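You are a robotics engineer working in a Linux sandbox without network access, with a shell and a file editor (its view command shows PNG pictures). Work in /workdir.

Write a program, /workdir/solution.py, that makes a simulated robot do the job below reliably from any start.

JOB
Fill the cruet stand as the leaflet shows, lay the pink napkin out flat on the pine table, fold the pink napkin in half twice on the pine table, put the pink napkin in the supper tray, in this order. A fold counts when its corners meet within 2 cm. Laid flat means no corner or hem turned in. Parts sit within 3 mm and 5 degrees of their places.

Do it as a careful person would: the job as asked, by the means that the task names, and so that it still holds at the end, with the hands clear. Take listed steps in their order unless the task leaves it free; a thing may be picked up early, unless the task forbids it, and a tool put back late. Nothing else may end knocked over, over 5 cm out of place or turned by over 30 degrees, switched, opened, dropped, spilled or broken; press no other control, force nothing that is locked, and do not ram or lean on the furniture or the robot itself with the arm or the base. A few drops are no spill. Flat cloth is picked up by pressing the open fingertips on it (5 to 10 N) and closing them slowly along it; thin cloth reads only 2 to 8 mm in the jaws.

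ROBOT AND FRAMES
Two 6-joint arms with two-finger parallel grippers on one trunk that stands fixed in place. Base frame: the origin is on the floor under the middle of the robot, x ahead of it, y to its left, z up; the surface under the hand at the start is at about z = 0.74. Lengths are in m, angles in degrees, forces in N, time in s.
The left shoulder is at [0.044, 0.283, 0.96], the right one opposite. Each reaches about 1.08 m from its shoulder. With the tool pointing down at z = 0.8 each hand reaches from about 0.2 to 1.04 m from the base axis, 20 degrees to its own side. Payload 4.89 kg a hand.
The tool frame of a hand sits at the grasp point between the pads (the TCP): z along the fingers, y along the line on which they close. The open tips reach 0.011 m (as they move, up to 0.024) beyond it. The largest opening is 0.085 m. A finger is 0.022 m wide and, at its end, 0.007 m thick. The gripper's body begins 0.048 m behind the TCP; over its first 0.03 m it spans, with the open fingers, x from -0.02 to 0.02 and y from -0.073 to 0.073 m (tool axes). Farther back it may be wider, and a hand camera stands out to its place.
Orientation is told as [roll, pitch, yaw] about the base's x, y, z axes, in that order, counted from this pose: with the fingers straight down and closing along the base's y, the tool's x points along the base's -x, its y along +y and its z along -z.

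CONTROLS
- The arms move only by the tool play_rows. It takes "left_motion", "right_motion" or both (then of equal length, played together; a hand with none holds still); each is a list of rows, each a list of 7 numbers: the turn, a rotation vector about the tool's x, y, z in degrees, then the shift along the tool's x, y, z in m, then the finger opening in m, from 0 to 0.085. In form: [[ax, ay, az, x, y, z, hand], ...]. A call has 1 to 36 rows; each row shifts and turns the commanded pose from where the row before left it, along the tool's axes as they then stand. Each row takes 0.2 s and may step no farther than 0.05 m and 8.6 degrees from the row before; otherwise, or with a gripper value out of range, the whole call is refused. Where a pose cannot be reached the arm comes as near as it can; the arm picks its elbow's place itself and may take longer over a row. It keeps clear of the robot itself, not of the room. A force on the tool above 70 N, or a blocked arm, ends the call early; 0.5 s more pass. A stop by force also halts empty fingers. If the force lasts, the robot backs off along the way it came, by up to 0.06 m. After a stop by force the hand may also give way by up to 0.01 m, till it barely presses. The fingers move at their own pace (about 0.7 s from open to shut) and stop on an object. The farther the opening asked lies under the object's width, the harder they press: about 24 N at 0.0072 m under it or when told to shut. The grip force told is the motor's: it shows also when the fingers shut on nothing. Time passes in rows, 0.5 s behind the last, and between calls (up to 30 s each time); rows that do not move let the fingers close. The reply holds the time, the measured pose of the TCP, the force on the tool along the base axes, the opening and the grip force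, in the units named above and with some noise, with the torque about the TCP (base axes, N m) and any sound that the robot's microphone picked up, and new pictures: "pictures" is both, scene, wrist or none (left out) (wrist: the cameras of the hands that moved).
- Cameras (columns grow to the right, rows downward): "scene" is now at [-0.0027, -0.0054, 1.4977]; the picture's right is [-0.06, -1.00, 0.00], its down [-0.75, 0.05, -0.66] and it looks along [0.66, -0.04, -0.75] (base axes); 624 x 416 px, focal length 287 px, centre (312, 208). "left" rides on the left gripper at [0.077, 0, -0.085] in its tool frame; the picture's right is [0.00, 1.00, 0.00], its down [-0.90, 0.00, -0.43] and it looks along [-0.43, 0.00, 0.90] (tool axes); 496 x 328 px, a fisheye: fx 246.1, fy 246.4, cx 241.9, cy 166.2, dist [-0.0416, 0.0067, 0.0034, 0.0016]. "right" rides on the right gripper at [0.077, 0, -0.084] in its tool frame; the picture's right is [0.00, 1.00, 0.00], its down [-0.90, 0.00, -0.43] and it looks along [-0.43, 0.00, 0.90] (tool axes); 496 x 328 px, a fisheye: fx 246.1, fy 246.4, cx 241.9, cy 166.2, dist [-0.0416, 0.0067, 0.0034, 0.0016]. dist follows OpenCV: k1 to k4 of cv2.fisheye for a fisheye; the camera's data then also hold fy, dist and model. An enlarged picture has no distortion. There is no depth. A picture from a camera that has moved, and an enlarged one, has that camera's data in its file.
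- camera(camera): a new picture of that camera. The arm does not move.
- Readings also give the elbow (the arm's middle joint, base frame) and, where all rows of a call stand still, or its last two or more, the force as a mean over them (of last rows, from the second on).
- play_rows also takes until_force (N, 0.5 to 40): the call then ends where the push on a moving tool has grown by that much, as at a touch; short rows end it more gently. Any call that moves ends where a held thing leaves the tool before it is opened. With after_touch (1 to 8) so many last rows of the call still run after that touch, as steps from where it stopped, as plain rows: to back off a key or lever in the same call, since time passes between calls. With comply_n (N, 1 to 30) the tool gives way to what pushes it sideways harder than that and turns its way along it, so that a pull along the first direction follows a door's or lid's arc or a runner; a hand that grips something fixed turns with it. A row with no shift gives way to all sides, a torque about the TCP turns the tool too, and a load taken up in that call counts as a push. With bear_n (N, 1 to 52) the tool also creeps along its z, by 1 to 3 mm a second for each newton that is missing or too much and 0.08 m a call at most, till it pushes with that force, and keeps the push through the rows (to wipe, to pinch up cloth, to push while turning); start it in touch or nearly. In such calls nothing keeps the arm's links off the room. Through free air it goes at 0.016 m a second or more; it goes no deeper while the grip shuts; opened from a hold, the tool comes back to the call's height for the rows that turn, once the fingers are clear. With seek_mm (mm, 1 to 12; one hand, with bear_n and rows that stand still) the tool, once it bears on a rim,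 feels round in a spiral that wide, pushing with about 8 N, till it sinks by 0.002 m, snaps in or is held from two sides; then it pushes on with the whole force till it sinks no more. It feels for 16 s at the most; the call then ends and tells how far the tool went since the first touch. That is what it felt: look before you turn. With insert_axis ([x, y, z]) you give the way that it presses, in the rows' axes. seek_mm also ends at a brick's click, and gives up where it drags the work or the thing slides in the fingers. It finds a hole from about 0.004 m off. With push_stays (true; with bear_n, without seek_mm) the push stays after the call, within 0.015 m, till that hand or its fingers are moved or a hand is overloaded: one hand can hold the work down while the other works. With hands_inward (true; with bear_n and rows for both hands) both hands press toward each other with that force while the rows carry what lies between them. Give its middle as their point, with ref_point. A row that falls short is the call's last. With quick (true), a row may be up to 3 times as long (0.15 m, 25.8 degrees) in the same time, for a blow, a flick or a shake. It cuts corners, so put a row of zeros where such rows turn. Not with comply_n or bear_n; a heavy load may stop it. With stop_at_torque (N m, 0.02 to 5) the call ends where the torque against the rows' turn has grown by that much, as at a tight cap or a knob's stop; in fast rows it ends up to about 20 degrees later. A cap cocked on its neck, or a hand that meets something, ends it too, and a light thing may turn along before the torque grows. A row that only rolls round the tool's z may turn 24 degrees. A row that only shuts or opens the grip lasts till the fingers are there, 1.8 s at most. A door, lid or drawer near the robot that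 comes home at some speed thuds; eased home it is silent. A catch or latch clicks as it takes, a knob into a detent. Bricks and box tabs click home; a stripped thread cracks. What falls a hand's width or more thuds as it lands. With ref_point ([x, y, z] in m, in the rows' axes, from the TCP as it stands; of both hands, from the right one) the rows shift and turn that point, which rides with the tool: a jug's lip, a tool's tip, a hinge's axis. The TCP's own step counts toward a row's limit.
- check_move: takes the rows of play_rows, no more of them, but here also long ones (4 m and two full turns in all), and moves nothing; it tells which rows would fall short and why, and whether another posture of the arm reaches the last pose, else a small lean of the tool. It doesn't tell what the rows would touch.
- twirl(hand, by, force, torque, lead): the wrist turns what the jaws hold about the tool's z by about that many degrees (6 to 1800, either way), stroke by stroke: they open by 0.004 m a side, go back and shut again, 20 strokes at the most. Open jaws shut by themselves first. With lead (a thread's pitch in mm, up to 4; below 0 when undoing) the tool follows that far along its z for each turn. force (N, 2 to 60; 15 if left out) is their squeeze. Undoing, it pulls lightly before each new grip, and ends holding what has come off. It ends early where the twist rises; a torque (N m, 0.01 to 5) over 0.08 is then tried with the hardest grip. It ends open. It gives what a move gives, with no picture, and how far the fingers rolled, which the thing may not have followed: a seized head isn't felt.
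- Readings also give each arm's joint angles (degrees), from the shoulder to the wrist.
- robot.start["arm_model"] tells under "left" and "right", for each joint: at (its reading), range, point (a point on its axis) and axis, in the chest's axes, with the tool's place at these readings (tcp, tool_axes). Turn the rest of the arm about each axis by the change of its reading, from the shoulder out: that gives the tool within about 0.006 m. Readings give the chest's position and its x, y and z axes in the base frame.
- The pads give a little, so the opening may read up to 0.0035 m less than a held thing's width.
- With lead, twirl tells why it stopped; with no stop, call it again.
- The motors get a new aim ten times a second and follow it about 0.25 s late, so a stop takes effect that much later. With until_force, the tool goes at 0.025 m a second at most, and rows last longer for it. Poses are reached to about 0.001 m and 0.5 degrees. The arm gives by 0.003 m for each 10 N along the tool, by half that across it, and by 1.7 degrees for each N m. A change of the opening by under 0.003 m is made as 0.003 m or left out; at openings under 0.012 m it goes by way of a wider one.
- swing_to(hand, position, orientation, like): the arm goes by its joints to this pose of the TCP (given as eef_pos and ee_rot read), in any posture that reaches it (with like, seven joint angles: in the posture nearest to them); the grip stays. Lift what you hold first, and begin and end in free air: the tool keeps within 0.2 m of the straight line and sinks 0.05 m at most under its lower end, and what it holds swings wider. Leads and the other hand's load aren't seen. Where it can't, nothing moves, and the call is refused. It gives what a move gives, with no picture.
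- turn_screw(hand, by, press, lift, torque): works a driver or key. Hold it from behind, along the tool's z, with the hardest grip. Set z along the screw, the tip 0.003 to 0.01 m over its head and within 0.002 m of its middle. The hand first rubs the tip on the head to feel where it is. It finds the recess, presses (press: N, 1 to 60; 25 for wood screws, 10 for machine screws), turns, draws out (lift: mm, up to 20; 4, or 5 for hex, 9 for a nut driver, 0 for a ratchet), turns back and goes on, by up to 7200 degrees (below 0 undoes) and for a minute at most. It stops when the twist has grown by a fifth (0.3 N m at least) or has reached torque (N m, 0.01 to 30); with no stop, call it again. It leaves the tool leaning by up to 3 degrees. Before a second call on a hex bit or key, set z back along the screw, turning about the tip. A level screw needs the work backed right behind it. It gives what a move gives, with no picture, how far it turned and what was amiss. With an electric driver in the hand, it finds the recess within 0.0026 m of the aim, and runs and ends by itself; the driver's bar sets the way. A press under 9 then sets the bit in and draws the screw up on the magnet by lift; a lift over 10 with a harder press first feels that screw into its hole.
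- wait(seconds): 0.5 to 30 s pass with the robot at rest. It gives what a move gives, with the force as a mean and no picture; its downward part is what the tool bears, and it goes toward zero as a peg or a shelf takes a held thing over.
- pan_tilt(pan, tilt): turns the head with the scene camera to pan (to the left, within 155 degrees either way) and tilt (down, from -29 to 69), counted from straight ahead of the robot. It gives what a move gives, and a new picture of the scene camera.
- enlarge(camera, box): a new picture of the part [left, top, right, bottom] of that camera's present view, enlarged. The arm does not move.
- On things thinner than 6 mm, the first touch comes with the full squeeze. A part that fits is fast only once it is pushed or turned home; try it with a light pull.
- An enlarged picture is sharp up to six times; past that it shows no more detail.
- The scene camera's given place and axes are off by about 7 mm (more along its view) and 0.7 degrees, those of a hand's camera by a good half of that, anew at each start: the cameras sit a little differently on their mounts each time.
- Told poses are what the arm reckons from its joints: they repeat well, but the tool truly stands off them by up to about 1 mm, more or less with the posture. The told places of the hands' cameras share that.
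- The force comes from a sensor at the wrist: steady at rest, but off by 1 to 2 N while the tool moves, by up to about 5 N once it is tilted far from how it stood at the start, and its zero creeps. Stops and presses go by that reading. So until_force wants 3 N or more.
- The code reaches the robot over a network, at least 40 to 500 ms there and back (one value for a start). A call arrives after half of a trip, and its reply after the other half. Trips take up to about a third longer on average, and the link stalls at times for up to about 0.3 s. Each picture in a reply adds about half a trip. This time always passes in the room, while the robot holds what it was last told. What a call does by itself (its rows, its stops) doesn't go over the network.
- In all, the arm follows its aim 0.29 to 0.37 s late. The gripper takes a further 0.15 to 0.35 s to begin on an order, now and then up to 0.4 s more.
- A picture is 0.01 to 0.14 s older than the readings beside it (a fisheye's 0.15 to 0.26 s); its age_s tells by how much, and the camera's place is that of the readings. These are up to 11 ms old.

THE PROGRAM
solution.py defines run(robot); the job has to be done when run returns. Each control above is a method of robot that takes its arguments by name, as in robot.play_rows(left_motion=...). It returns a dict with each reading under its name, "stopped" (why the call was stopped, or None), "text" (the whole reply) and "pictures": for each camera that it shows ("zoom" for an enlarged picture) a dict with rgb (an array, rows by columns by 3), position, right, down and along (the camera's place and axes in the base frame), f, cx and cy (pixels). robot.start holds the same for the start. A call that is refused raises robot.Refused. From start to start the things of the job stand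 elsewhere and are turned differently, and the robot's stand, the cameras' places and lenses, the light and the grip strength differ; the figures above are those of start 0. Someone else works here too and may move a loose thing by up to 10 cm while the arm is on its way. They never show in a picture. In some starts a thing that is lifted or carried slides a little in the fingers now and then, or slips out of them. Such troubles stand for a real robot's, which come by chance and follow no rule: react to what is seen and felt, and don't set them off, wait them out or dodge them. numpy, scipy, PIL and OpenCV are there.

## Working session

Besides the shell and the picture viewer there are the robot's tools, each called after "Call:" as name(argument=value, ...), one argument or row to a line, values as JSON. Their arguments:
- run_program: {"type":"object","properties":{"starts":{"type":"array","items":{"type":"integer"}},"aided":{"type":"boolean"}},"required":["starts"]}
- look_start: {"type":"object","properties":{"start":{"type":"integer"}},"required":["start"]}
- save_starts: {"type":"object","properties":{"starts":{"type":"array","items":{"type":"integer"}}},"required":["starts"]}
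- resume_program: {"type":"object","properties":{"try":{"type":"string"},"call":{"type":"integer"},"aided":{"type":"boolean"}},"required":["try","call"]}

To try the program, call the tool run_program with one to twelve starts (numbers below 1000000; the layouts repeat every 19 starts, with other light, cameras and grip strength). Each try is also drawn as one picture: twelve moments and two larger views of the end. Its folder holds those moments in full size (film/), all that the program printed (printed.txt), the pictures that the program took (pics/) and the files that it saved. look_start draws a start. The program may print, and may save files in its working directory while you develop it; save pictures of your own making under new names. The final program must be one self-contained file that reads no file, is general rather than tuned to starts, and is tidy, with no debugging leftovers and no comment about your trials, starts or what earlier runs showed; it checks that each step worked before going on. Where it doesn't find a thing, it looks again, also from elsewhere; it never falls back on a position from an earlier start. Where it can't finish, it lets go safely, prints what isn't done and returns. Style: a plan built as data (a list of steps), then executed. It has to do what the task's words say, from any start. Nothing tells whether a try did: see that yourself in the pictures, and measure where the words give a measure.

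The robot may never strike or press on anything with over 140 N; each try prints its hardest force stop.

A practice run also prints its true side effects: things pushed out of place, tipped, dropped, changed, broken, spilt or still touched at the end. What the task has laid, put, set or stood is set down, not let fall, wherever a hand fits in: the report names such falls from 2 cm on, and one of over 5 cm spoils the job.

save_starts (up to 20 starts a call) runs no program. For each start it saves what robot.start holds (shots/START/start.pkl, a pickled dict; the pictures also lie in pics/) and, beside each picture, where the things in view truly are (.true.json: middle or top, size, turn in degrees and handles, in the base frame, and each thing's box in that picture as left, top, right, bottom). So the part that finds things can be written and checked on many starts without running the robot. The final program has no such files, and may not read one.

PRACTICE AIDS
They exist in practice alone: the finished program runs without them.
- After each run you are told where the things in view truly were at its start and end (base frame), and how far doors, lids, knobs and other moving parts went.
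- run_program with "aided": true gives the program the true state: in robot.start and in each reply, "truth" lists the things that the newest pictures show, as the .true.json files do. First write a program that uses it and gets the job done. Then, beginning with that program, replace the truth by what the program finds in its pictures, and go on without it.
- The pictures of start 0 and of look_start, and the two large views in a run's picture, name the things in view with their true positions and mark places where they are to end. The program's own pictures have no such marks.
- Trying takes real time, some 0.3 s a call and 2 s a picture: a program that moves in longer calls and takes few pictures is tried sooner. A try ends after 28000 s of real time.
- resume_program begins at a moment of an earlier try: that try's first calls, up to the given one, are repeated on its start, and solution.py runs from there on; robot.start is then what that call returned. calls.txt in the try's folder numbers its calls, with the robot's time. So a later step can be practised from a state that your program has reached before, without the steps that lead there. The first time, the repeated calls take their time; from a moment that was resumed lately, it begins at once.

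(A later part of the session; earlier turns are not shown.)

```bash
cd /workdir && cat dev/p7_*.py dev/p8_*.py | head -420
```

```text
# ---------------------------------------------------------------- seeing the napkin

NAPKIN, STRIPE_WIDTH = 0.312, 0.018
CLOTH_CELL = 0.001

# inward: the unit vector that halves the corner; merit: over OPEN_CORNER for a true corner that lies open.
Corner = namedtuple("Corner", "tip inward merit")
OPEN_CORNER = 0.45


def meeting_point(first, second):
    """Where the straight lines through two sets of points cross."""
    normals = [np.linalg.svd(points - points.mean(0))[2][1] for points in (first, second)]
    if abs(np.linalg.det(normals)) < 0.3:
        return (first[0] + second[0]) / 2
    return np.linalg.solve(normals, [normal @ points.mean(0) for normal, points in zip(normals, (first, second))])


class Cloth:
    """The napkin from above: its patch on a fine map, its outline in steps of 1 mm, and its corners."""

    def __init__(self, grid, mask, pink):
        self.grid, self.mask, self.pink = grid, mask, pink
        self.area = float(mask.sum()) * grid.cell ** 2
        self.centre = grid.xy[mask].mean(0)
        contour = max(cv2.findContours(mask.astype(np.uint8), cv2.RETR_EXTERNAL, cv2.CHAIN_APPROX_NONE)[0], key=len)
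        points = ndimage.gaussian_filter1d(grid.places(contour[:, 0]), 1.5, axis=0, mode="wrap")
        if cv2.contourArea(points.astype(np.float32), oriented=True) < 0:
            points = points[::-1]
        points = np.vstack([points, points[:1]])
        length = np.append(0, np.cumsum(np.linalg.norm(np.diff(points, axis=0), axis=1)))
        self.outline = np.column_stack([np.interp(np.arange(0, length[-1], 0.001), length, column) for column in points.T])
        self.corners = self._find_corners()

    def _stretch(self, start, first, last):
        """The outline from so many to so many mm beyond a point of it; counter-clockwise if they are positive."""
        return self.outline[(start + np.arange(first, last, np.sign(last - first))) % len(self.outline)]

    def _angles(self, span):
        ahead, behind = (np.roll(self.outline, shift, 0) - self.outline for shift in (-span, span))
        return np.degrees(np.arctan2(behind[:, 1], behind[:, 0]) - np.arctan2(ahead[:, 1], ahead[:, 0])) % 360

    def _stripe_match(self, index, way):
        """How well the outline on one side of a point shows a hem's first stripe."""
        hem = self._stretch(index, 0, 110 * way)
        along = way * (self._stretch(index, 3 * way, 113 * way) - self._stretch(index, -3 * way, 107 * way))
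        inside = hem + 0.005 * along[:, ::-1] * [-1, 1] / np.linalg.norm(along, axis=1, keepdims=True)
        pink = sample(self.pink, self.grid.pixels(inside))
        return float(max(pink[start:start + 12].mean() for start in range(46, 68)) - 2 * pink[6:40].mean() - 0.5 * pink[90:].mean())

    def _find_corners(self):
        near, far = self._angles(12), self._angles(40)
        blunt = (2 * near + far) / 3
        corners = []
        for index in np.flatnonzero((blunt == ndimage.minimum_filter1d(blunt, 41, mode="wrap")) & (blunt < 135)):
            sides = [self._stretch(index, 4 * way, 22 * way) for way in (1, -1)]
            tip = meeting_point(*sides)
            tip = tip if distance(tip, self.outline[index]) < 0.004 else self.outline[index]
            inward = unit(sum(unit(side[-1] - tip) for side in sides))
            square = np.exp(-((near[index] - 93) / 35) ** 2 - ((far[index] - 86) / 35) ** 2)
            stripes = np.mean([max(self._stripe_match(index, way), 0.0) for way in (1, -1)])
            corners.append(Corner(tip, inward, float(0.4 * square + 0.3 * stripes + 0.3 * square * stripes)))
        return sorted(corners, key=lambda corner: -corner.merit)

    def quad(self):
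        """The corners of the four straight lines that fit the outline: near left, near right, far right, far left."""
        centre, size, angle = cv2.minAreaRect(self.outline.astype(np.float32))
        turns = round(angle / 90)
        box, half = Frame(np.array(centre), angle - 90 * turns), np.array(size[::-1] if turns % 2 else size) / 2
        x, y = (box.to_local(self.outline) / half).T
        sides = [self.outline[(outward > 0) & (np.abs(along) < 0.7)] for outward, along in ((y, x), (-x, y), (-y, x), (x, y))]
        if min(map(len, sides)) < 5:
            return np.roll(box.corners(half), -1, 0)
        return np.array([meeting_point(*pair) for pair in zip(sides, sides[1:] + sides[:1])])

    def sides(self):
        """The lengths of the quad's near, right, far and left side."""
        quad = self.quad()
        return np.linalg.norm(np.roll(quad, -1, 0) - quad, axis=1)

    def quad_corners(self):
        return [Corner(tip, unit(unit(after - tip) + unit(before - tip)), 1.0)
                for before, tip, after in zip(*(np.roll(self.quad(), shift, 0) for shift in (1, 0, -1)))]

    def first_stripe(self, side):
        """How far in from this side of the quad (0 is the near one, 1 the right) the first stripe runs along it."""
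        start, end, after, before = np.roll(self.quad(), -side, 0)
        depths = np.arange(0.035, 0.105, 0.001)
        points = np.linspace(start, end, 40)[:, None] + depths[:, None] * unit(after + before - start - end)
        return float(depths[ndimage.gaussian_filter1d(sample(self.pink, self.grid.pixels(points)).mean(0), 5).argmax()])

    def stray(self):
        """How far each point of the outline lies from the quad."""
        polygon = self.quad().astype(np.float32)
        return np.abs([cv2.pointPolygonTest(polygon, tuple(point), True) for point in self.outline])

    def front(self, yaw):
        """The two points, left and right, that lie farthest apart with room for a finger on the side that looks against this yaw."""
        frame, lanes = Frame(self.centre, yaw), np.arange(-0.22, 0.22, 0.002)
        depth, across = frame.to_local(self.outline).T
        within = np.abs(across - lanes[:, None]) < 0.002
        near, far = np.where(within, depth, 1.0).min(1), np.where(within, depth, -1.0).max(1)
        leading = np.flatnonzero((ndimage.maximum_filter1d(near, 29) < depth.min() + 0.025) & (far - near > 0.065))
        return frame.to_base(np.column_stack([near, lanes])[leading[[-1, 0]]] if len(leading) else np.zeros((2, 2)))

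    def area_beside(self, other):
        """How much of this patch lies well outside another."""
        covered = sample(morph(other.mask, cv2.MORPH_DILATE, 10).astype(np.float32), other.grid.pixels(self.grid.xy[self.mask]))
        return float(np.sum(covered < 0.5)) * self.grid.cell ** 2

    def is_folded(self, times, play):
        """Whether the outline is that of the napkin laid flat and then folded in half so many times."""
        wanted = NAPKIN / np.array([(1, 1), (1, 2), (2, 2)][times] * 2)
        misfit = min(np.abs(np.roll(self.sides(), turn) - wanted - 0.002).max() for turn in (0, 1))
        turned_in = max(np.linalg.norm(self.outline - tip, axis=1).min() for tip in self.quad())
        note("  shape?", times, mm(self.sides()), mm(np.percentile(self.stray(), [88, 100])), mm(turned_in))
        if times:
            return misfit < play and np.percentile(self.stray(), 88) < 0.7 * play
        return misfit < play and self.stray().max() < play and turned_in < play


def look_at_napkin(scene, around, reach=0.24):
    """The napkin as the scene camera sees it past the arms, or None."""
    rig = scene.rig
    view = rig.close_up("scene", box_around(around, reach))
    sight = Sight([view])
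    grid = Grid.around(around, reach + 0.04, CLOTH_CELL)
    solids = [solid for hand in HANDS for solid in rig.arm_solids(hand) + hand_solids(rig.pose(hand), 0.004)]
    solids += stand_contents(scene.stand, scene.seated) if scene.stand else []
    hidden, _ = view.from_above(grid, 0.002, covered_by(view, solids))
    allowed = scene.is_open_table(grid.xy) | scene.is_open_table(grid.xy + [0.02, 0.0])
    mask = cloth_mask(sight, grid, 0.002, allowed & (hidden < 0.5))
    cloth = None if mask is None else Cloth(grid, mask, sight.map(grid, ["pink"], 0.002))
    show_cloth(view, cloth)
    return cloth


def cloth_in_close_view(view, wood, grid):
    """The cells that are bluer than the wood round them, which glare makes paler in places."""
    tint, seen = view.from_above(grid, 0.002, log_colours(cv2.GaussianBlur(view.rgb, (0, 0), 0.6)) - wood)
    blue = cv2.GaussianBlur(tint[..., 2], (0, 0), 1.5)
    low = np.clip(cv2.erode(blue, disc(9)), 0.0, 0.2)
    high = np.clip(cv2.dilate(blue, disc(9)), low + 0.18, 0.45)
    return seen & (tint[..., 2] > np.maximum((low + high) / 2, 0.17)) & (tint[..., 1] > -0.36)


def sight_corner(scene, hand, corner, reach):
    """The napkin's corner within reach of this one, as the hand's camera sees it now; or None."""
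    view, grid = scene.rig.picture(hand), Grid.around(corner.tip, reach + 0.05, CLOTH_CELL)
    hidden, _ = view.from_above(grid, 0.002, covered_by(view, finger_solids(scene.rig.pose(hand))))
    pale = cloth_in_close_view(view, scene.wood[hand], grid) & (hidden < 0.5) & scene.is_open_table(grid.xy)
    labels, count = ndimage.label(morph(pale, cv2.MORPH_OPEN, 1))
    inside = np.linalg.norm(grid.xy - corner.tip - 0.03 * corner.inward, axis=-1) < 0.03
    amounts = ndimage.sum(inside, labels, np.arange(1, count + 1)) * grid.cell ** 2
    if not count or amounts.max() < 0.0002:
        show_corner(view, grid, None, corner, None)
        return None
    patch = Cloth(grid, ndimage.binary_fill_holes(labels == 1 + amounts.argmax()), np.zeros(grid.shape, np.float32))
    fitting = [found for found in patch.corners if distance(found.tip, corner.tip) < reach and found.inward @ corner.inward > 0.7]
    found = min(fitting, key=lambda found: found.tip @ corner.inward + 0.3 * distance(found.tip, corner.tip), default=None)
    show_corner(view, grid, patch, corner, found)
    return found


def stripe_ahead(view, frame, height):
    """How far ahead of the frame's middle, along its first axis, the view shows a stripe run across."""
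    lane = Grid((0.005, -0.01), (0.085, 0.01), 0.0005)
    redness = log_colours(sample(view.rgb, view.project(at_height(frame.to_base(lane.xy), height))))[..., 1].mean(1)
    width = int(STRIPE_WIDTH / lane.cell)
    pattern = np.concatenate([-np.ones(width // 3), np.full(width, 2 / 3), -np.ones(width // 3)])
    return lane.low[0] + (np.correlate(redness, pattern).argmax() + (len(pattern) - 1) / 2) * lane.cell


# ---------------------------------------------------------------- taking hold of the napkin

PRESS_FORCE, EMPTY_JAWS = 8, 0.0008
OVERHANG, BITE = 0.021, 0.025
HANG_HEIGHT, MOST_SWAY = 0.325, 15
MOST_CURL = 0.022


class Spoilt(Trouble):
    """The napkin does not lie as an earlier step should have left it."""


def tips_at(xy, height, axes, opening=0.0):
    """The pose with the fingertips at this height over the table."""
    return Pose(at_height(xy, height) - axes[:, 2] * fingertip(opening), axes, opening)


def across_edge(hand, splay=0.0):
    """The axes with which the fingers close along x and the hand's camera is on the outside; splay tips the wrist outwards."""
    return turn_about([1, 0, 0], -splay * SIDE[hand]) @ tool_axes(-90 * SIDE[hand])


def posed(frame, place, height, axes, lean=0.0, opening=0.0):
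    """The fingertips at this place of the frame, with axes that turn with it; lean tips the hand along its first axis."""
    return tips_at(frame.to_base(place), height, turn_about([0, 0, 1], frame.yaw) @ turn_about([0, 1, 0], lean) @ axes, opening)


def hem_frame(left, right):
    """The frame in the middle between two points, with its first axis away from one who has them to the left and right."""
    return Frame((left[:2] + right[:2]) / 2, heading(left - right) - 90)


def steepest_lean(scene, poses_at, leans):
    """The first of these leans at which the hands are in reach and clear of the things on the table."""
    posts = scene.posts(cloth=False)
    for lean in leans:
        poses = {hand: pose._replace(opening=0.025) for hand, pose in poses_at(lean).items()}
        leaving = {hand: drawn_back(pose) for hand, pose in poses.items()}
        if all(reach_to_spare(hand, leaving[hand].position, pose.axes) > 0.006 and room_left(hand_points(pose), posts) > 0.008
               for hand, pose in poses.items()) and scene.rig.reaches([poses, leaving]):
            return lean
    return leans[-1]


def check_held(rig, hands):
    note("  held", [(hand, rig.width(hand)) for hand in hands])
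    for hand in hands:
        if rig.width(hand) < EMPTY_JAWS:
            raise Trouble(f"the {hand} hand does not hold the napkin")


def pinch_pose(scene, hand, xy, closing, opening, turn):
    """The pose just over a pinch, the way round that leaves the most room; turn is how the hand will turn afterwards."""
    posts = scene.posts(cloth=False)
    other = scene.rig.aim[HANDS[hand == "left"]].position

    def merit(pose):
        twist = min(twist_to_spare(hand, xy, yaw_of(pose.axes) + part) for part in (0.0, turn))
        camera_away = pose.axes[:, 0] @ unit(pose.position - other)
        return min(room_left(hand_points(pose), posts), 0.015) + 0.002 * camera_away + 0.001 * min(twist, 25)

    return max((tips_at(xy, 0.007, tool_axes(yaw), opening) for yaw in wrap(heading(closing) + np.array([90, -90]))), key=merit)


def pinch(scene, hand, corner, outward):
    """Press the open fingertips on a corner and close them along it. Returns the axes that make the corner point outward."""
    rig = scene.rig
    for opening, force in ((0.046, 13), (0.052, 15), (0.058, 17)):
        def over(corner):
            turn = wrap(heading(outward) - heading(-corner.inward))
            return pinch_pose(scene, hand, corner.tip + (0.016 + opening / 2) * corner.inward, corner.inward, opening, turn), turn

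        scene.travel({hand: raised(over(corner)[0], 0.09)})
        seen = sight_corner(scene, hand, corner, 0.03)
        if seen is None and corner.merit > OPEN_CORNER:
            raise Trouble("the napkin's corner is not where it was")
        corner = seen or corner
        pose, turn = over(corner)
        rig.go({hand: [raised(pose, 0.06), pose]}, speed=0.12)
        rig.move({hand: [Pose()] * 6}, bear_n=force)
        start = rig.aim[hand].position
        closing = [Pose(start + np.append(corner.inward, 0) * (opening - gap) / 4, None, gap) for gap in np.linspace(opening, 0.007, 6)]
        rig.move({hand: closing}, rest=1, bear_n=force)
        rig.grip({hand: 0.0})
        rig.persist({hand: [Pose(at_height(rig.aim[hand].position, 0.05))]}, speed=0.06)
        note("  pinch", hand, opening, rig.width(hand) * 1000)
        if rig.width(hand) > EMPTY_JAWS + 0.0004:
            return turn_about([0, 0, 1], turn) @ pose.axes
        rig.let_go([hand], 0.04)
    raise Trouble("the fingers got no hold of the napkin's corner")


def finger_poses(fingers, frame, height):
    """fingers gives each hand's place, axes and opening in the frame of a flat thing."""
    return {hand: posed(frame, place, height, axes, opening=opening) for hand, (place, axes, opening) in fingers.items()}


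def slide(rig, fingers, start, goal, level):
    """Press the fingertips on the flat thing under them, whose top is at this level, and move it from one frame to another."""
    def poses(part, height):
        return finger_poses(fingers, start.towards(goal, part), level + height)

    rig.go(in_step([poses(0, 0.025)]), speed=0.12)
    if rig.move(in_step([poses(0, 0.009)]), until_force=8):
        raise Trouble("the fingertips met something in their way")
    rig.move({hand: [Pose()] * 6 for hand in fingers}, bear_n=PRESS_FORCE)
    sunk = {hand: rig.aim[hand].position[2] - pose.position[2] for hand, pose in poses(0, 0.0).items()}
    way = max(distance(poses(0, 0)[hand].position, poses(1, 0)[hand].position) for hand in fingers)
    count = int(max(way / 0.012, abs(wrap(goal.yaw - start.yaw)) / 5, 2))
    rig.persist(in_step([{hand: raised(pose, sunk[hand]) for hand, pose in poses(part, 0.0).items()}
                         for part in np.arange(1, count + 1) / count]), speed=0.1, rest=1, bear_n=PRESS_FORCE)
    rig.persist(in_step([poses(1, 0.06)]))


def slide_napkin(scene, cloth, fingers, start, goal, marks=None, level=0.0):
    """Slide the napkin if it still lies as it was seen. marks are two pairs of a hand and a corner, by which the start is set right."""
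    scene.travel(finger_poses(fingers, start, level + 0.07))
    if marks:
        seen = [sight_corner(scene, hand, corner, 0.02) for hand, corner in marks]
        moved = not any(seen)
        expected = hem_frame(*(corner.tip for _, corner in marks))
        found = hem_frame(*((sighted or corner).tip for sighted, (_, corner) in zip(seen, marks)))
        start = Frame(found.to_base(expected.to_local(start.centre)), start.yaw + found.yaw - expected.yaw)
    else:
        now = look_at_napkin(scene, cloth.centre)
        moved = now is not None and now.area_beside(cloth) > 0.002
        note("  beside", now and now.area_beside(cloth))
    if moved:
        raise Trouble("the napkin is not where it was")
    slide(scene.rig, fingers, start, goal, level)


def slide_hem_over_edge(scene, cloth, hem, span, marks=None):
    """Slide the napkin, with the hands this far apart behind the hem, till that hangs over the table's edge."""
    fingers = {hand: ([0.04, span / 2 * SIDE[hand]], across_edge(hand), 0.0) for hand in HANDS}
    slide_napkin(scene, cloth, fingers, hem, Frame(scene.bed.to_base([-OVERHANG, 0.0]), scene.bed.yaw), marks)


class Scoop(namedtuple("Scoop", "edge places splay sway lean")):
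    """How hands at their places along the table's edge get one finger under what hangs over it.

    splay tips the wrists apart, and sway tips them both away from the nearer shoulder.
    """

    def axes(self):
        return {hand: across_edge(hand, self.splay - self.sway * SIDE[hand] * np.sign(self.edge.centre[1])) for hand in self.places}

    def poses(self, depth, height, opening=WIDE_OPEN):
        """The hands with the outer fingertip so far in from the edge and so high."""
        inner = direction(-self.lean) * opening / 2
        return {hand: posed(self.edge, [depth + inner[0], self.places[hand]], height + inner[1], axes, self.lean, opening)
                for hand, axes in self.axes().items()}

    def approach(self):
        """From above, round the hem and under it, as deep as the inner finger allows."""
        dip = WIDE_OPEN * np.sin(np.radians(self.lean)) + 0.0105
        return [self.poses(-0.025, 0.05), self.poses(-0.03, -0.01), self.poses(-0.022, dip), self.poses(-0.004, dip)]

    def closing(self):
        return [self.poses(-0.004, 0.002)] + [self.poses(0.002, 0.006, opening) for opening in np.linspace(WIDE_OPEN, 0.008, 9)]


def scoop(scene, places, leans=(-30,), inset=None):
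    """Take what hangs over the table's edge by its two faces, and return the hands' axes.

    With an inset the hands take it so far in from its sides, as their cameras see those.
    """
    rig, bed = scene.rig, scene.bed
    splay = np.interp(places["left"] - places["right"], [0.12, 0.2], [9, 0]) if len(places) > 1 else 0
    tighter = Frame(bed.to_base([-0.005, 0.008 * np.sign(bed.centre[1])]), bed.yaw)
    ways = (Scoop(bed, places, splay, sway, lean) for lean in leans for sway in (0, 5, 10, MOST_SWAY))
    way = next((way for way in ways if rig.reaches(way._replace(edge=tighter).approach())), None)
    if way is None:
        raise Trouble("the hands cannot get under the table's edge")
    scene.travel(way.approach()[0])
    for hand in places if inset else ():
        side = Corner(bed.to_base([0.0, places[hand] + inset * SIDE[hand]]), direction(bed.yaw - 45 * SIDE[hand]), 0.0)
        side = sight_corner(scene, hand, side, 0.02)
        if side is None:
            raise Trouble("the napkin does not hang over the table's edge")
        way = way._replace(places={**way.places, hand: bed.to_local(side.tip)[1] - inset * SIDE[hand]})
    rig.go(in_step(way.approach()[1:-1]), speed=0.1)
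    rig.go(in_step(way.approach()[-1:] + way.closing()), speed=0.05)
    rig.go(in_step([way.poses(0.002, 0.006, 0.0)]), rest=4)
    gauge(scene, f"scooped {way.lean} {way.sway}")
    check_held(rig, places)
    return way.axes()


def draw_onto_bed(scene, hands):
    """Bring what these hands hold aloft of the napkin down on the bed, so that the rest of it trails onto the table."""
    rig = scene.rig
    middle = np.mean([rig.tips(hand) for hand in hands], 0)
    stations = [at_height(scene.bed.to_base([depth, 0.0]), height)
                for depth, height in ((-0.02, max(middle[2] - TABLE_Z, 0.13)), (-0.02, 0.13), (0.1, 0.07), (0.29, 0.03))]
    rig.move({hand: [Pose(rig.aim[hand].position + station - middle) for station in stations] for hand in hands}, speed=0.15)


# ---------------------------------------------------------------- the bed: the napkin's place at the table's near edge

BED_DEPTH, ROOM_WANTED = NAPKIN + 0.018, 0.024


def choose_bed(scene):
    """The stretch of the table's near edge with the most room for the napkin and the hands, and how much that is."""
    posts = scene.posts(cloth=False)
    sheet = box_corners(np.linspace(0, BED_DEPTH, 21), np.linspace(-NAPKIN / 2, NAPKIN / 2, 21), [0])[:, :2]
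    places, axes = {hand: 0.125 * SIDE[hand] for hand in HANDS}, {hand: across_edge(hand) for hand in HANDS}
    options = []
    for across in np.arange(-0.2, 0.201, 0.01):
        bed = Frame(scene.table.to_base([-TABLE_HALF[0], scene.table.to_local([0.5, across])[1]]), scene.table.yaw)
        scooping = Scoop(bed, places, 0, MOST_SWAY, -30).approach()
        if all(reach_to_spare(hand, pose.position, pose.axes) > 0.033 for poses in scooping for hand, pose in poses.items()):
            laying = [posed(bed, [BED_DEPTH - BITE, places[hand]], 0.016, axes[hand], 20, 0.025) for hand in HANDS]
            room = room_left(np.vstack([at_height(bed.to_base(sheet), 0.0), *map(hand_points, laying)]), posts)
            options.append((min(room, 0.04) + 0.2 * room - 0.08 * abs(across), room, bed))
    if not options:
        raise Trouble("the table's near edge is out of reach")
    _, room, bed = max(options, key=lambda option: option[0])
    return bed, room


def tray_hand(scene):
    return HANDS[int(scene.tray.centre[1] < 0)]


def tray_has_moved(scene):
    """Look at the tray once more, past the arm that is over it."""
    known = scene.tray
    sight = Sight([scene.rig.close_up("scene", box_around(known.centre, 0.28))])
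    scene.tray = find_tray(sight, Grid.around(known.centre, 0.32, 0.004), known) or known
    return scene.tray is not known


def shift_tray(scene, goal):
    """Slide the empty tray to this frame with the fingertips on its floor."""
    start, fingers = scene.tray, {tray_hand(scene): ([0.0, 0.0], tool_axes(), 0.07)}
    scene.travel(finger_poses(fingers, start, 0.08))
    if tray_has_moved(scene):
        raise Trouble("the tray is not where it was")
    scene.tray_home = scene.tray_home or start
    slide(scene.rig, fingers, start, Frame(goal.centre, start.yaw + wrap(goal.yaw - start.yaw, 180)), TRAY_FLOOR)
    scene.look_over("stand", "tray")
    note("  tray slid", scene.tray, goal)
    if not scene.tray.is_near(goal, 0.025, 12, 180):
```

```bash
cd /workdir && cat dev/p7_*.py dev/p8_*.py | tail -n +421; cat dev/p9_*.py
```

```text
        raise Trouble("the tray has not followed the fingers")


def make_room(scene):
    """Choose the bed; where the tray leaves too little room for it, slide the tray aside for the time being."""
    scene.look_over("stand", "tray")
    tray, aside = scene.tray, SIDE[tray_hand(scene)] * left_of(direction(scene.table.yaw))
    options = []
    for shift in (0.0, 0.06, 0.09, 0.12):
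        scene.tray = Frame(tray.centre + shift * aside, tray.yaw)
        if not shift or scene.is_open_table(scene.tray.corners(TRAY_HALF)).all():
            bed, room = choose_bed(scene)
            options.append((min(room, ROOM_WANTED) - 0.05 * shift - 0.003 * (shift > 0), bed, scene.tray, room))
    _, scene.bed, goal, room = max(options, key=lambda option: option[0])
    note("  bed", scene.bed, room, goal.centre - tray.centre)
    scene.tray = tray
    if distance(goal.centre, tray.centre) > 0:
        shift_tray(scene, goal)


def put_tray_back(scene):
    if scene.tray_home:
        scene.look_over("stand", "tray")
        shift_tray(scene, scene.tray_home)
        scene.tray_home = None


def see_napkin(scene):
    """Take the hands aside and look for the napkin on its bed, else all over the table."""
    scene.lift_hands(HANDS)
    scene.travel({hand: Pose(at_height(scene.bed.to_base([0.08, 0.38 * SIDE[hand]]), 0.22), tool_axes(-45 * SIDE[hand])) for hand in HANDS})
    around = scene.bed.to_base([NAPKIN / 2, 0.0])
    cloth = look_at_napkin(scene, around)
    if cloth is None or np.abs(cloth.outline - around).max() > 0.23:
        scene.look_over("stand", "tray", "napkin")
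        cloth = look_at_napkin(scene, scene.cloth.mean(0))
    if cloth is None:
        raise Trouble("the napkin is not in sight")
    return cloth


def find_napkin(scene):
    """See the napkin; what hangs over the table's edge is first drawn back onto it."""
    for _ in range(4):
        cloth = see_napkin(scene)
        overhang = -scene.bed.to_local(cloth.outline)[:, 0].min()
        if overhang < 0.006:
            return cloth
        note("  overhang", overhang)
        start = Frame(cloth.centre, scene.bed.yaw)
        inside = ndimage.distance_transform_edt(cloth.mask) * cloth.grid.cell
        margin = min(0.8 * inside.max(), 0.05)
        places = start.to_local(cloth.grid.xy[inside >= margin])
        fingers = {HANDS[int(cloth.centre[1] < 0)]: (places[np.argmax(places[:, 0] - np.abs(places[:, 1]) / 2)], tool_axes(), 1.5 * margin)}
        slide_napkin(scene, cloth, fingers, start, Frame(start.to_base([overhang + 0.018, 0.0]), start.yaw))
    raise Trouble("the napkin hangs over the table's edge")


def check_folded(cloth, times):
    if not cloth.is_folded(times, 0.015 if times else MOST_CURL):
        raise Spoilt(f"the napkin does not lie {('flat', 'folded in half', 'folded in four')[times]}")
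    return cloth


# ---------------------------------------------------------------- laying the napkin out

HANDS_APART = 0.225
LAYERED, NEARLY_FLAT = 0.65, 0.96       # shares of the napkin's area that lie open


def pair_merit(cloth, left, right):
    """How likely two corners are to be the ends of one hem that lies open, and to lie well for the hands."""
    span = distance(left.tip, right.tip)
    if not 0.08 < span < NAPKIN + 0.02:
        return -1.0
    hem = hem_frame(left.tip, right.tip)
    depth = hem.to_local(cloth.outline)[:, 0]
    uncrossed = direction(hem.yaw)[0]
    whole = (span > NAPKIN - 0.014) * (1.2 + 0.5 * (min(left.merit, right.merit) > OPEN_CORNER))
    return (left.merit + right.merit + span + whole - 8 * min(depth.max(), -depth.min())
            + 0.6 * uncrossed + 0.4 * uncrossed * np.sign(depth.mean()) - 3 * max(-uncrossed - 0.1, 0.0))


def corners_on_table(scene, cloth):
    corners = [corner for corner in cloth.corners if scene.bed.to_local(corner.tip + 0.03 * corner.inward)[0] > -0.005]
    if len(corners) < 2:
        raise Trouble("the napkin shows no two corners")
    return corners


def pinch_pair(scene, cloth, left, right):
    """Pinch two corners, drawing the first one away if the other hand needs the room. Returns the axes for hanging."""
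    rig = scene.rig
    way = -np.sign(hem_frame(left.tip, right.tip).to_local(cloth.centre)[0])
    outwards = {hand: unit([way, SIDE[hand]]) for hand in HANDS}
    corners = {"left": left, "right": right}
    first, second = sorted(HANDS, key=lambda hand: -corners[hand].merit)
    axes = {first: pinch(scene, first, corners[first], outwards[first])}
    apart = corners[first].tip - corners[second].tip
    outward = heading(unit(apart) + [0, SIDE[first] * np.clip((0.26 - np.linalg.norm(apart)) / 0.06, 0.0, 1.0)])
    posts = scene.posts(cloth=False)

    def room(goal):
        pose = tips_at(goal, 0.035, axes[first])
        return min(0.015, room_left(hand_points(pose), posts), reach_to_spare(first, pose.position), scene.bed.to_local(goal)[0] - 0.03)

    goal = max((corners[second].tip + max(HANDS_APART, np.linalg.norm(apart) - 0.04) * direction(outward + turn)
                for turn in (0, 15, -15, 30, -30)), key=room)
    rig.go({first: [tips_at(goal, 0.035, axes[first])]}, speed=0.1)
    check_held(rig, [first])
    cloth = look_at_napkin(scene, cloth.centre, 0.22)
    others = [corner for corner in (cloth.corners if cloth else []) if distance(corner.tip + 0.03 * corner.inward, goal) > 0.15]
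    corner = max(others, default=corners[second], key=lambda corner: corner.merit - 8 * distance(corner.tip, corners[second].tip))
    axes[second] = pinch(scene, second, corner, outwards[second])
    return axes


def hang_and_sweep(scene, axes, leans, opening):
    """Lift the napkin by two corners, draw the hem taut, and pull it onto the bed over the table's edge, which smooths it."""
    rig, bed = scene.rig, scene.bed
    tips = [rig.tips(hand) for hand in HANDS]
    hem = hem_frame(*tips)
    span = np.clip(distance(*tips) - 0.01, min(distance(*tips), 0.17), NAPKIN - 0.08)
    depth = float(np.clip(bed.to_local(hem.centre)[0], 0.04, 0.2))

    def poses(depth, height, lean=0.0):
        return {hand: posed(bed, [depth, span / 2 * SIDE[hand]], height, axes[hand], lean) for hand in HANDS}

    halfway = hem.towards(Frame(bed.to_base([depth, 0.0]), bed.yaw), 0.5)
    turning = {hand: tips_at(halfway.to_base([0.0, span / 2 * SIDE[hand]]), 0.1, halfway_between(rig.aim[hand].axes, pose.axes))
               for hand, pose in poses(depth, 0.16).items()}
    rig.go(in_step([turning, poses(depth, 0.16), poses(0.06, HANG_HEIGHT)]), speed=0.18)
    check_held(rig, HANDS)
    span = NAPKIN
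    rig.move(in_step([poses(0.06, HANG_HEIGHT)]), speed=0.01, until_force=3)
    span = distance(*map(rig.tips, HANDS)) - 0.005
    note("  taut", span)
    check_held(rig, HANDS)
    end = BED_DEPTH - BITE
    lean = steepest_lean(scene, lambda lean: poses(end, 0.016, lean), leans)
    rig.go(in_step([poses(0.06, HANG_HEIGHT), poses(-0.02, HANG_HEIGHT), poses(-0.02, 0.13)]), speed=0.18)
    rig.go(in_step([poses(0.05, 0.085), poses(0.13, 0.05, lean / 2), poses(end - 0.03, 0.03, lean), poses(end, 0.016, lean)]), speed=0.12)
    check_held(rig, HANDS)
    note("  lean", lean)
    rig.let_go(HANDS, opening)


def widest_front(scene, cloth):
    """The frame in the middle of the near side's widest stretch that two hands can take, and the span of that."""
    fronts = [cloth.front(scene.bed.yaw + turn) for turn in sorted(range(-50, 51, 5), key=abs)]
    front = max(fronts, key=lambda front: distance(*front) * (0.85 + 0.15 * direction(hem_frame(*front).yaw)[0]))
    return hem_frame(*front), min(distance(*front), NAPKIN - 0.056)


def spread_by_front(scene, cloth, hem, span):
    slide_hem_over_edge(scene, cloth, hem, span - 0.012)
    hang_and_sweep(scene, scoop(scene, {hand: span / 2 * SIDE[hand] for hand in HANDS}), (40, 30, 20, 10), 0.02)


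def spread_by_corners(scene, cloth, choice):
    pairs = sorted(itertools.permutations(corners_on_table(scene, cloth), 2), key=lambda pair: -pair_merit(cloth, *pair))
    note("  pair", pairs[choice % len(pairs)])
    hang_and_sweep(scene, pinch_pair(scene, cloth, *pairs[choice % len(pairs)]), (20, 10, 0), 0.05)


def shake_out(scene, cloth, choice):
    """Lift the napkin by the tip of a fold alone, so that its layers fall apart, and lay it down again."""
    rig = scene.rig
    corners = sorted(corners_on_table(scene, cloth), key=lambda corner: corner.merit + corner.inward @ unit(corner.tip - cloth.centre))
    corner = corners[choice % len(corners)]
    hand = HANDS[int(scene.bed.to_local(corner.tip)[1] < 0)]
    axes = pinch(scene, hand, corner, direction(scene.bed.yaw))
    rig.go({hand: [tips_at(cloth.centre, 0.2, axes), tips_at(scene.bed.to_base([0.06, 0.0]), 0.38, axes)]}, speed=0.18, rest=5)
    check_held(rig, [hand])
    draw_onto_bed(scene, [hand])
    rig.let_go([hand], 0.05)


def spread_once(scene, cloth):
    """One round: by the near side if that lies open enough, else by two corners. What has failed or brought no gain is varied."""
    share, (hem, span) = cloth.area / NAPKIN ** 2, widest_front(scene, cloth)
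    stuck, misses = share < scene.share_to_beat, scene.misses
    note("  front", hem, span, share, stuck, misses)
    scene.misses += 1
    if stuck and share < LAYERED:
        shake_out(scene, cloth, misses // 2)
        scene.share_to_beat = 0.0
    elif not stuck and span > (0.15 if share > 0.55 else 0.235) and misses % 3 < 2:
        spread_by_front(scene, cloth, hem, span)
        scene.share_to_beat = min(share + 0.02, NEARLY_FLAT)
    else:
        spread_by_corners(scene, cloth, misses // 3)
        scene.share_to_beat = min(share + 0.02, LAYERED)
    scene.misses = 0


def spread_napkin(scene):
    """Spread the napkin round by round. A slight curl of a corner passes only once more rounds have not taken it out."""
    play = 0.014
    for _ in range(9):
        cloth = find_napkin(scene)
        if cloth.is_folded(0, play):
            return
        if cloth.is_folded(0, MOST_CURL):
            play = min(play + 0.003, MOST_CURL)
        spread_once(scene, cloth)
    raise Trouble("the napkin does not lie flat")


# ---------------------------------------------------------------- folding

PULL_BACK, MEETING, SPRING_BACK = 0.05, 0.009, 0.002

# How the held end comes down on the other: how far short of its goal, how high, and what share of the last lean.
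DESCENT = ((0.13, 0.12, 0.35), (0.063, 0.08, 0.8), (0.026, 0.04, 1.0))


def bite_of(scene, hand, stripe, layers):
    """How much of the napkin's end the fingers have taken, told by how far ahead of them its first stripe lies."""
    fingertips = Frame(scene.rig.tips(hand)[:2], scene.bed.yaw)
    return stripe - stripe_ahead(scene.rig.picture(hand), fingertips, 0.0025 * layers)


def fold_over(scene, width, lengths, stripe, layers):
    """Take the end that hangs over the edge and lay it on the far one.

    lengths are those of the left and right side; stripe is how far from that end the first stripe runs.
    """
    rig, bed = scene.rig, scene.bed
    inset = 0.032 if layers == 1 else 0.018
    axes = scoop(scene, {hand: (width / 2 - inset) * SIDE[hand] for hand in HANDS}, inset=inset)
    scene.share_to_beat = LAYERED
    bites = np.array([bite_of(scene, hand, stripe, layers) for hand in HANDS])
    note("  bites", bites, stripe)
    bites = np.clip(bites, 0.015, 0.036)
    across = np.array([bed.to_local(rig.tips(hand))[1] for hand in HANDS])
    outwards = inset * np.array([SIDE[hand] for hand in HANDS])
    far = np.column_stack([np.array(lengths) - bites - PULL_BACK, across + outwards])

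    def poses(depths, height, lean, shift=0.0):
        return {hand: posed(bed, [depth, place + shift], height, axes[hand], lean) for hand, depth, place in zip(HANDS, depths, across)}

    def over_goal(short, height, lean):
        return poses(far[:, 0] - bites + SPRING_BACK - short, height, lean, np.mean(far[:, 1] - outwards - across))

    def far_corners():
        check_held(rig, HANDS)
        expected = [Corner(bed.to_base(place), -direction(bed.yaw + 45 * SIDE[hand]), 0.0) for hand, place in zip(HANDS, far)]
        return np.array([bed.to_local((sight_corner(scene, hand, corner, 0.03) or corner).tip) for hand, corner in zip(HANDS, expected)])

    lean = steepest_lean(scene, lambda lean: over_goal(-0.01, 0.016, lean), (45, 38, 30, 20))
    rig.go(in_step([poses([-PULL_BACK] * 2, 0.03, 0), poses([0.0] * 2, 0.075, 0)]), speed=0.1)
    lead = np.zeros(2)
    for last_landing in (False, True):
        short, height, share = DESCENT[0]
        rig.go(in_step([over_goal(short, height, share * lean)]), speed=0.1, rest=2)
        far = far_corners()
        rig.go(in_step([over_goal(short - lead, height, share * lean) for short, height, share in DESCENT[1:]]
                       + [over_goal(0.0, 0.016, lean)]), speed=0.08, rest=2)
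        gaps = np.maximum(far_corners()[:, 0] - far[:, 0], 0.0)
        note("  lean", lean, "gaps", gaps)
        gauge(scene, "landed")
        if last_landing or gaps.max() < MEETING:
            break
        lead += np.maximum(gaps - 0.001, 0.0)
        far[:, 0] += gaps
        rig.go(in_step([over_goal(short, height, share * lean) for short, height, share in DESCENT[:0:-1]]), speed=0.1)
    rig.let_go(HANDS, 0.016 + 0.004 * layers)
    cloth = check_folded(find_napkin(scene), layers)
    note("  top stripe", cloth.first_stripe(2), stripe, mm(cloth.sides()), cloth.sides()[1::2].sum() - np.mean(lengths))
    if max(cloth.sides()[1::2].sum() - np.mean(lengths), abs(cloth.first_stripe(2) - stripe)) > 0.02:
        raise Spoilt("the corners of the fold do not meet")


def first_fold(scene):
    cloth = check_folded(find_napkin(scene), 0)
    width, right, _, left = cloth.sides()
    corners = cloth.quad_corners()[:2]
    slide_hem_over_edge(scene, cloth, hem_frame(*(corner.tip for corner in corners)), width - 0.07, list(zip(HANDS, corners)))
    fold_over(scene, width, (left, right), cloth.first_stripe(0), 1)


def second_fold(scene):
    """Turn the folded napkin till one end hangs over the edge, and fold that end over."""
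    bed, cloth = scene.bed, check_folded(find_napkin(scene), 1)
    corners, tips, sides = cloth.quad_corners(), cloth.quad(), cloth.sides()
    half = max(sides[0] + sides[2], sides[1] + sides[3]) / 4
    if sides[0] > sides[1]:
        near, far = HANDS if bed.centre[1] > 0 else HANDS[::-1]
        along, stripe = SIDE[near] * (tips[1] + tips[2] - tips[0] - tips[3]), cloth.first_stripe(2 + SIDE[near])
        marks = list(zip(HANDS, corners[:2]))
        scene.open_way = direction(bed.yaw + 45 * SIDE[near])
    else:
        near, far = HANDS
        along, stripe = tips[2] + tips[3] - tips[0] - tips[1], cloth.first_stripe(0)
        marks = [(near, corners[0]), (far, corners[2])]
    fingers = {near: ([0.04 - half, 0.0], tool_axes(0), 0.0), far: ([half - 0.04, 0.0], tool_axes(90 * SIDE[near]), 0.0)}
    slide_napkin(scene, cloth, fingers, Frame(tips.mean(0), heading(along)), Frame(bed.to_base([half - OVERHANG, 0.0]), bed.yaw), marks)
    gauge(scene, "turned")
    fold_over(scene, NAPKIN / 2, (2 * half, 2 * half), stripe, 2)


# ---------------------------------------------------------------- into the tray

CORNER_OVERHANG = 0.026

# How the napkin is laid down while it hangs from its open corner: the fingertips' place along
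# the tray's diagonal, their height over its floor, and the hand's lean.
LAYING = ((0.15, 0.225, 0), (0.11, 0.18, -10), (0.04, 0.115, -25), (-0.03, 0.055, -40), (-0.075, 0.016, -40))


def turn_corner_to_edge(scene):
    """Slide the folded napkin till its four corners hang over the edge together. Returns their place along the edge."""
    bed, hand, cloth = scene.bed, tray_hand(scene), check_folded(see_napkin(scene), 2)
    if scene.tray.holds(cloth.outline, TRAY_HALF).any():
        raise Spoilt("the napkin lies on the tray's rim")
    centre, tip = cloth.quad().mean(0), max(cloth.quad(), key=scene.open_way.dot)
    half = distance(centre, tip)
    posts = np.vstack([scene.posts(cloth=False), tray_posts(scene.tray_home or scene.tray)])

    def room(across):
        berth = ring(at_height(bed.to_base([half - CORNER_OVERHANG, across]), 0.0), half, np.arange(-90, 91, 10))[0]
        return min(room_left(berth, posts), 0.03) + 0.01 * across * SIDE[hand]

    start = Frame(centre, heading(centre - tip))
    across = max(SIDE[hand] * np.arange(-0.1, 0.041, 0.01), key=room)
    goal = Frame(bed.to_base([half - CORNER_OVERHANG, across]), bed.yaw)
    depth, place = bed.to_local(tip)
    note("  corner", depth, place, across, room(across))
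    if abs(depth + CORNER_OVERHANG) < 0.006 and start.is_near(goal, 0.03, 12):
        return place
    slide_napkin(scene, cloth, {hand: ([0.0, 0.0], tool_axes(-45 * np.sign(start.yaw)), WIDE_OPEN)}, start, goal, level=0.004)
    scene.open_way = -direction(bed.yaw)
    gauge(scene, "slid")
    return across


def laying_path(scene, hand, axes):
    """The poses that lay the hanging napkin square into the tray, along the diagonal that the arm reaches best."""
    posts = scene.posts(cloth=False)

    def path(turn, least_lean):
        diagonal = Frame(scene.tray.centre, wrap(scene.tray.yaw, 90) + turn)
        return [posed(diagonal, [along, 0.0], TRAY_FLOOR + height, axes, min(lean, least_lean)) for along, height, lean in LAYING]

    def merit(poses):
        return min(0.008, *(min(reach_to_spare(hand, pose.position, pose.axes), room_left(hand_points(pose), posts)) for pose in poses))

    return max((path(turn * SIDE[hand], least_lean) for least_lean in (0, -12, -25) for turn in (45, -45)), key=merit)


def lies_in_tray(scene):
    scene.look_over("stand", "tray")
    cloth = look_at_napkin(scene, scene.tray.centre)
    if cloth is not None:
        note("  in tray", mm(scene.tray.to_local(cloth.centre)), mm(TRAY_HALF - np.abs(scene.tray.to_local(cloth.outline)).max(0)))
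    return cloth is not None and cloth.is_folded(2, 0.024) and scene.tray.holds(cloth.outline, TRAY_HALF + 0.005).all()


def put_in_tray(scene):
    """Take the folded napkin by all four corners, and lay it into the tray."""
    if lies_in_tray(scene):
        return
    rig, bed, hand = scene.rig, scene.bed, tray_hand(scene)
    place = turn_corner_to_edge(scene)
    axes = scoop(scene, {hand: place}, leans=(-40, -35, -30))[hand]
    rig.go({hand: [posed(bed, [0.0, place], 0.06, axes, -20), posed(bed, [0.08, place], 0.23, axes)]}, speed=0.12)
    for _ in range(3):
        check_held(rig, [hand])
        path = laying_path(scene, hand, axes)
        rig.go({hand: path[:1]}, speed=0.15, rest=3)
        if not tray_has_moved(scene):
            break
    check_held(rig, [hand])
    gauge(scene, "hanging")
    rig.go({hand: path[1:]}, speed=0.07, rest=1)
    gauge(scene, "laid")
    rig.let_go([hand], 0.028)
    if not lies_in_tray(scene):
        raise Spoilt("the napkin does not lie folded in the tray")


# ---------------------------------------------------------------- the plan

# A step raises Trouble unless it sees that it has worked. It is then tried again; if the napkin is Spoilt, from FRESH_START on.
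Step = namedtuple("Step", "words action arguments", defaults=((),))

FRESH_START = Step("make room for the napkin", make_room)
PLAN = [
    Step("look over the table", survey),
    *(Step(f"set the {name} in its place in the cruet stand", seat_part, (name,)) for name in PARTS),
    FRESH_START,
    Step("lay the napkin out flat", spread_napkin),
    Step("fold the napkin in half", first_fold),
    Step("fold the napkin in half again", second_fold),
    Step("turn the napkin's open corner to the table's edge", turn_corner_to_edge),
    Step("put the tray back, if it was moved aside", put_tray_back),
    Step("put the napkin in the tray", put_in_tray),
]
TRIES = 8


def free_hands(scene):
    """Set down what the hands hold, and take them out of the way."""
    rig = scene.rig
    rig.take_bearings(HANDS)
    shut = [hand for hand in HANDS if rig.aim[hand].opening == 0]
    if scene.hold and scene.hold.lasts(rig):
        set_on_table(scene)
    elif shut:
        if scene.bed and any(rig.width(hand) > EMPTY_JAWS and rig.tips(hand)[2] > TABLE_Z + 0.05 for hand in shut):
            draw_onto_bed(scene, shut)
        rig.let_go(shut, min(max(map(rig.width, shut)) + 0.025, WIDE_OPEN))
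    scene.hold = None
    scene.park()


def carry_out(scene, plan):
    """Execute the steps in their order. Returns those that are not done."""
    index, failures, troubled = 0, Counter(), False
    while index < len(plan) and max(failures.values(), default=0) < TRIES:
        step = plan[index]
        note("STEP", step.words)
        try:
            if troubled:
                free_hands(scene)
            if troubled and index:
                scene.look_over("stand", "tray")
            step.action(scene, *step.arguments)
            index, troubled = index + 1, False
        except (Trouble, scene.rig.robot.Refused) as trouble:
            print(f"Could not {step.words}: {trouble}.")
            failures[step.words] += 1
            index, troubled = plan.index(FRESH_START) if isinstance(trouble, Spoilt) else index, True
    return plan[index:]


def run(robot):
    scene = Scene(Rig(robot))
    undone = carry_out(scene, PLAN)
    for tidy_up in (free_hands, put_tray_back):
        try:
            tidy_up(scene)
        except (Trouble, robot.Refused) as trouble:
            print(f"Could not tidy up: {trouble}.")
    print("Not done: " + "; ".join(step.words for step in undone) + "." if undone else "The job is done.")
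```

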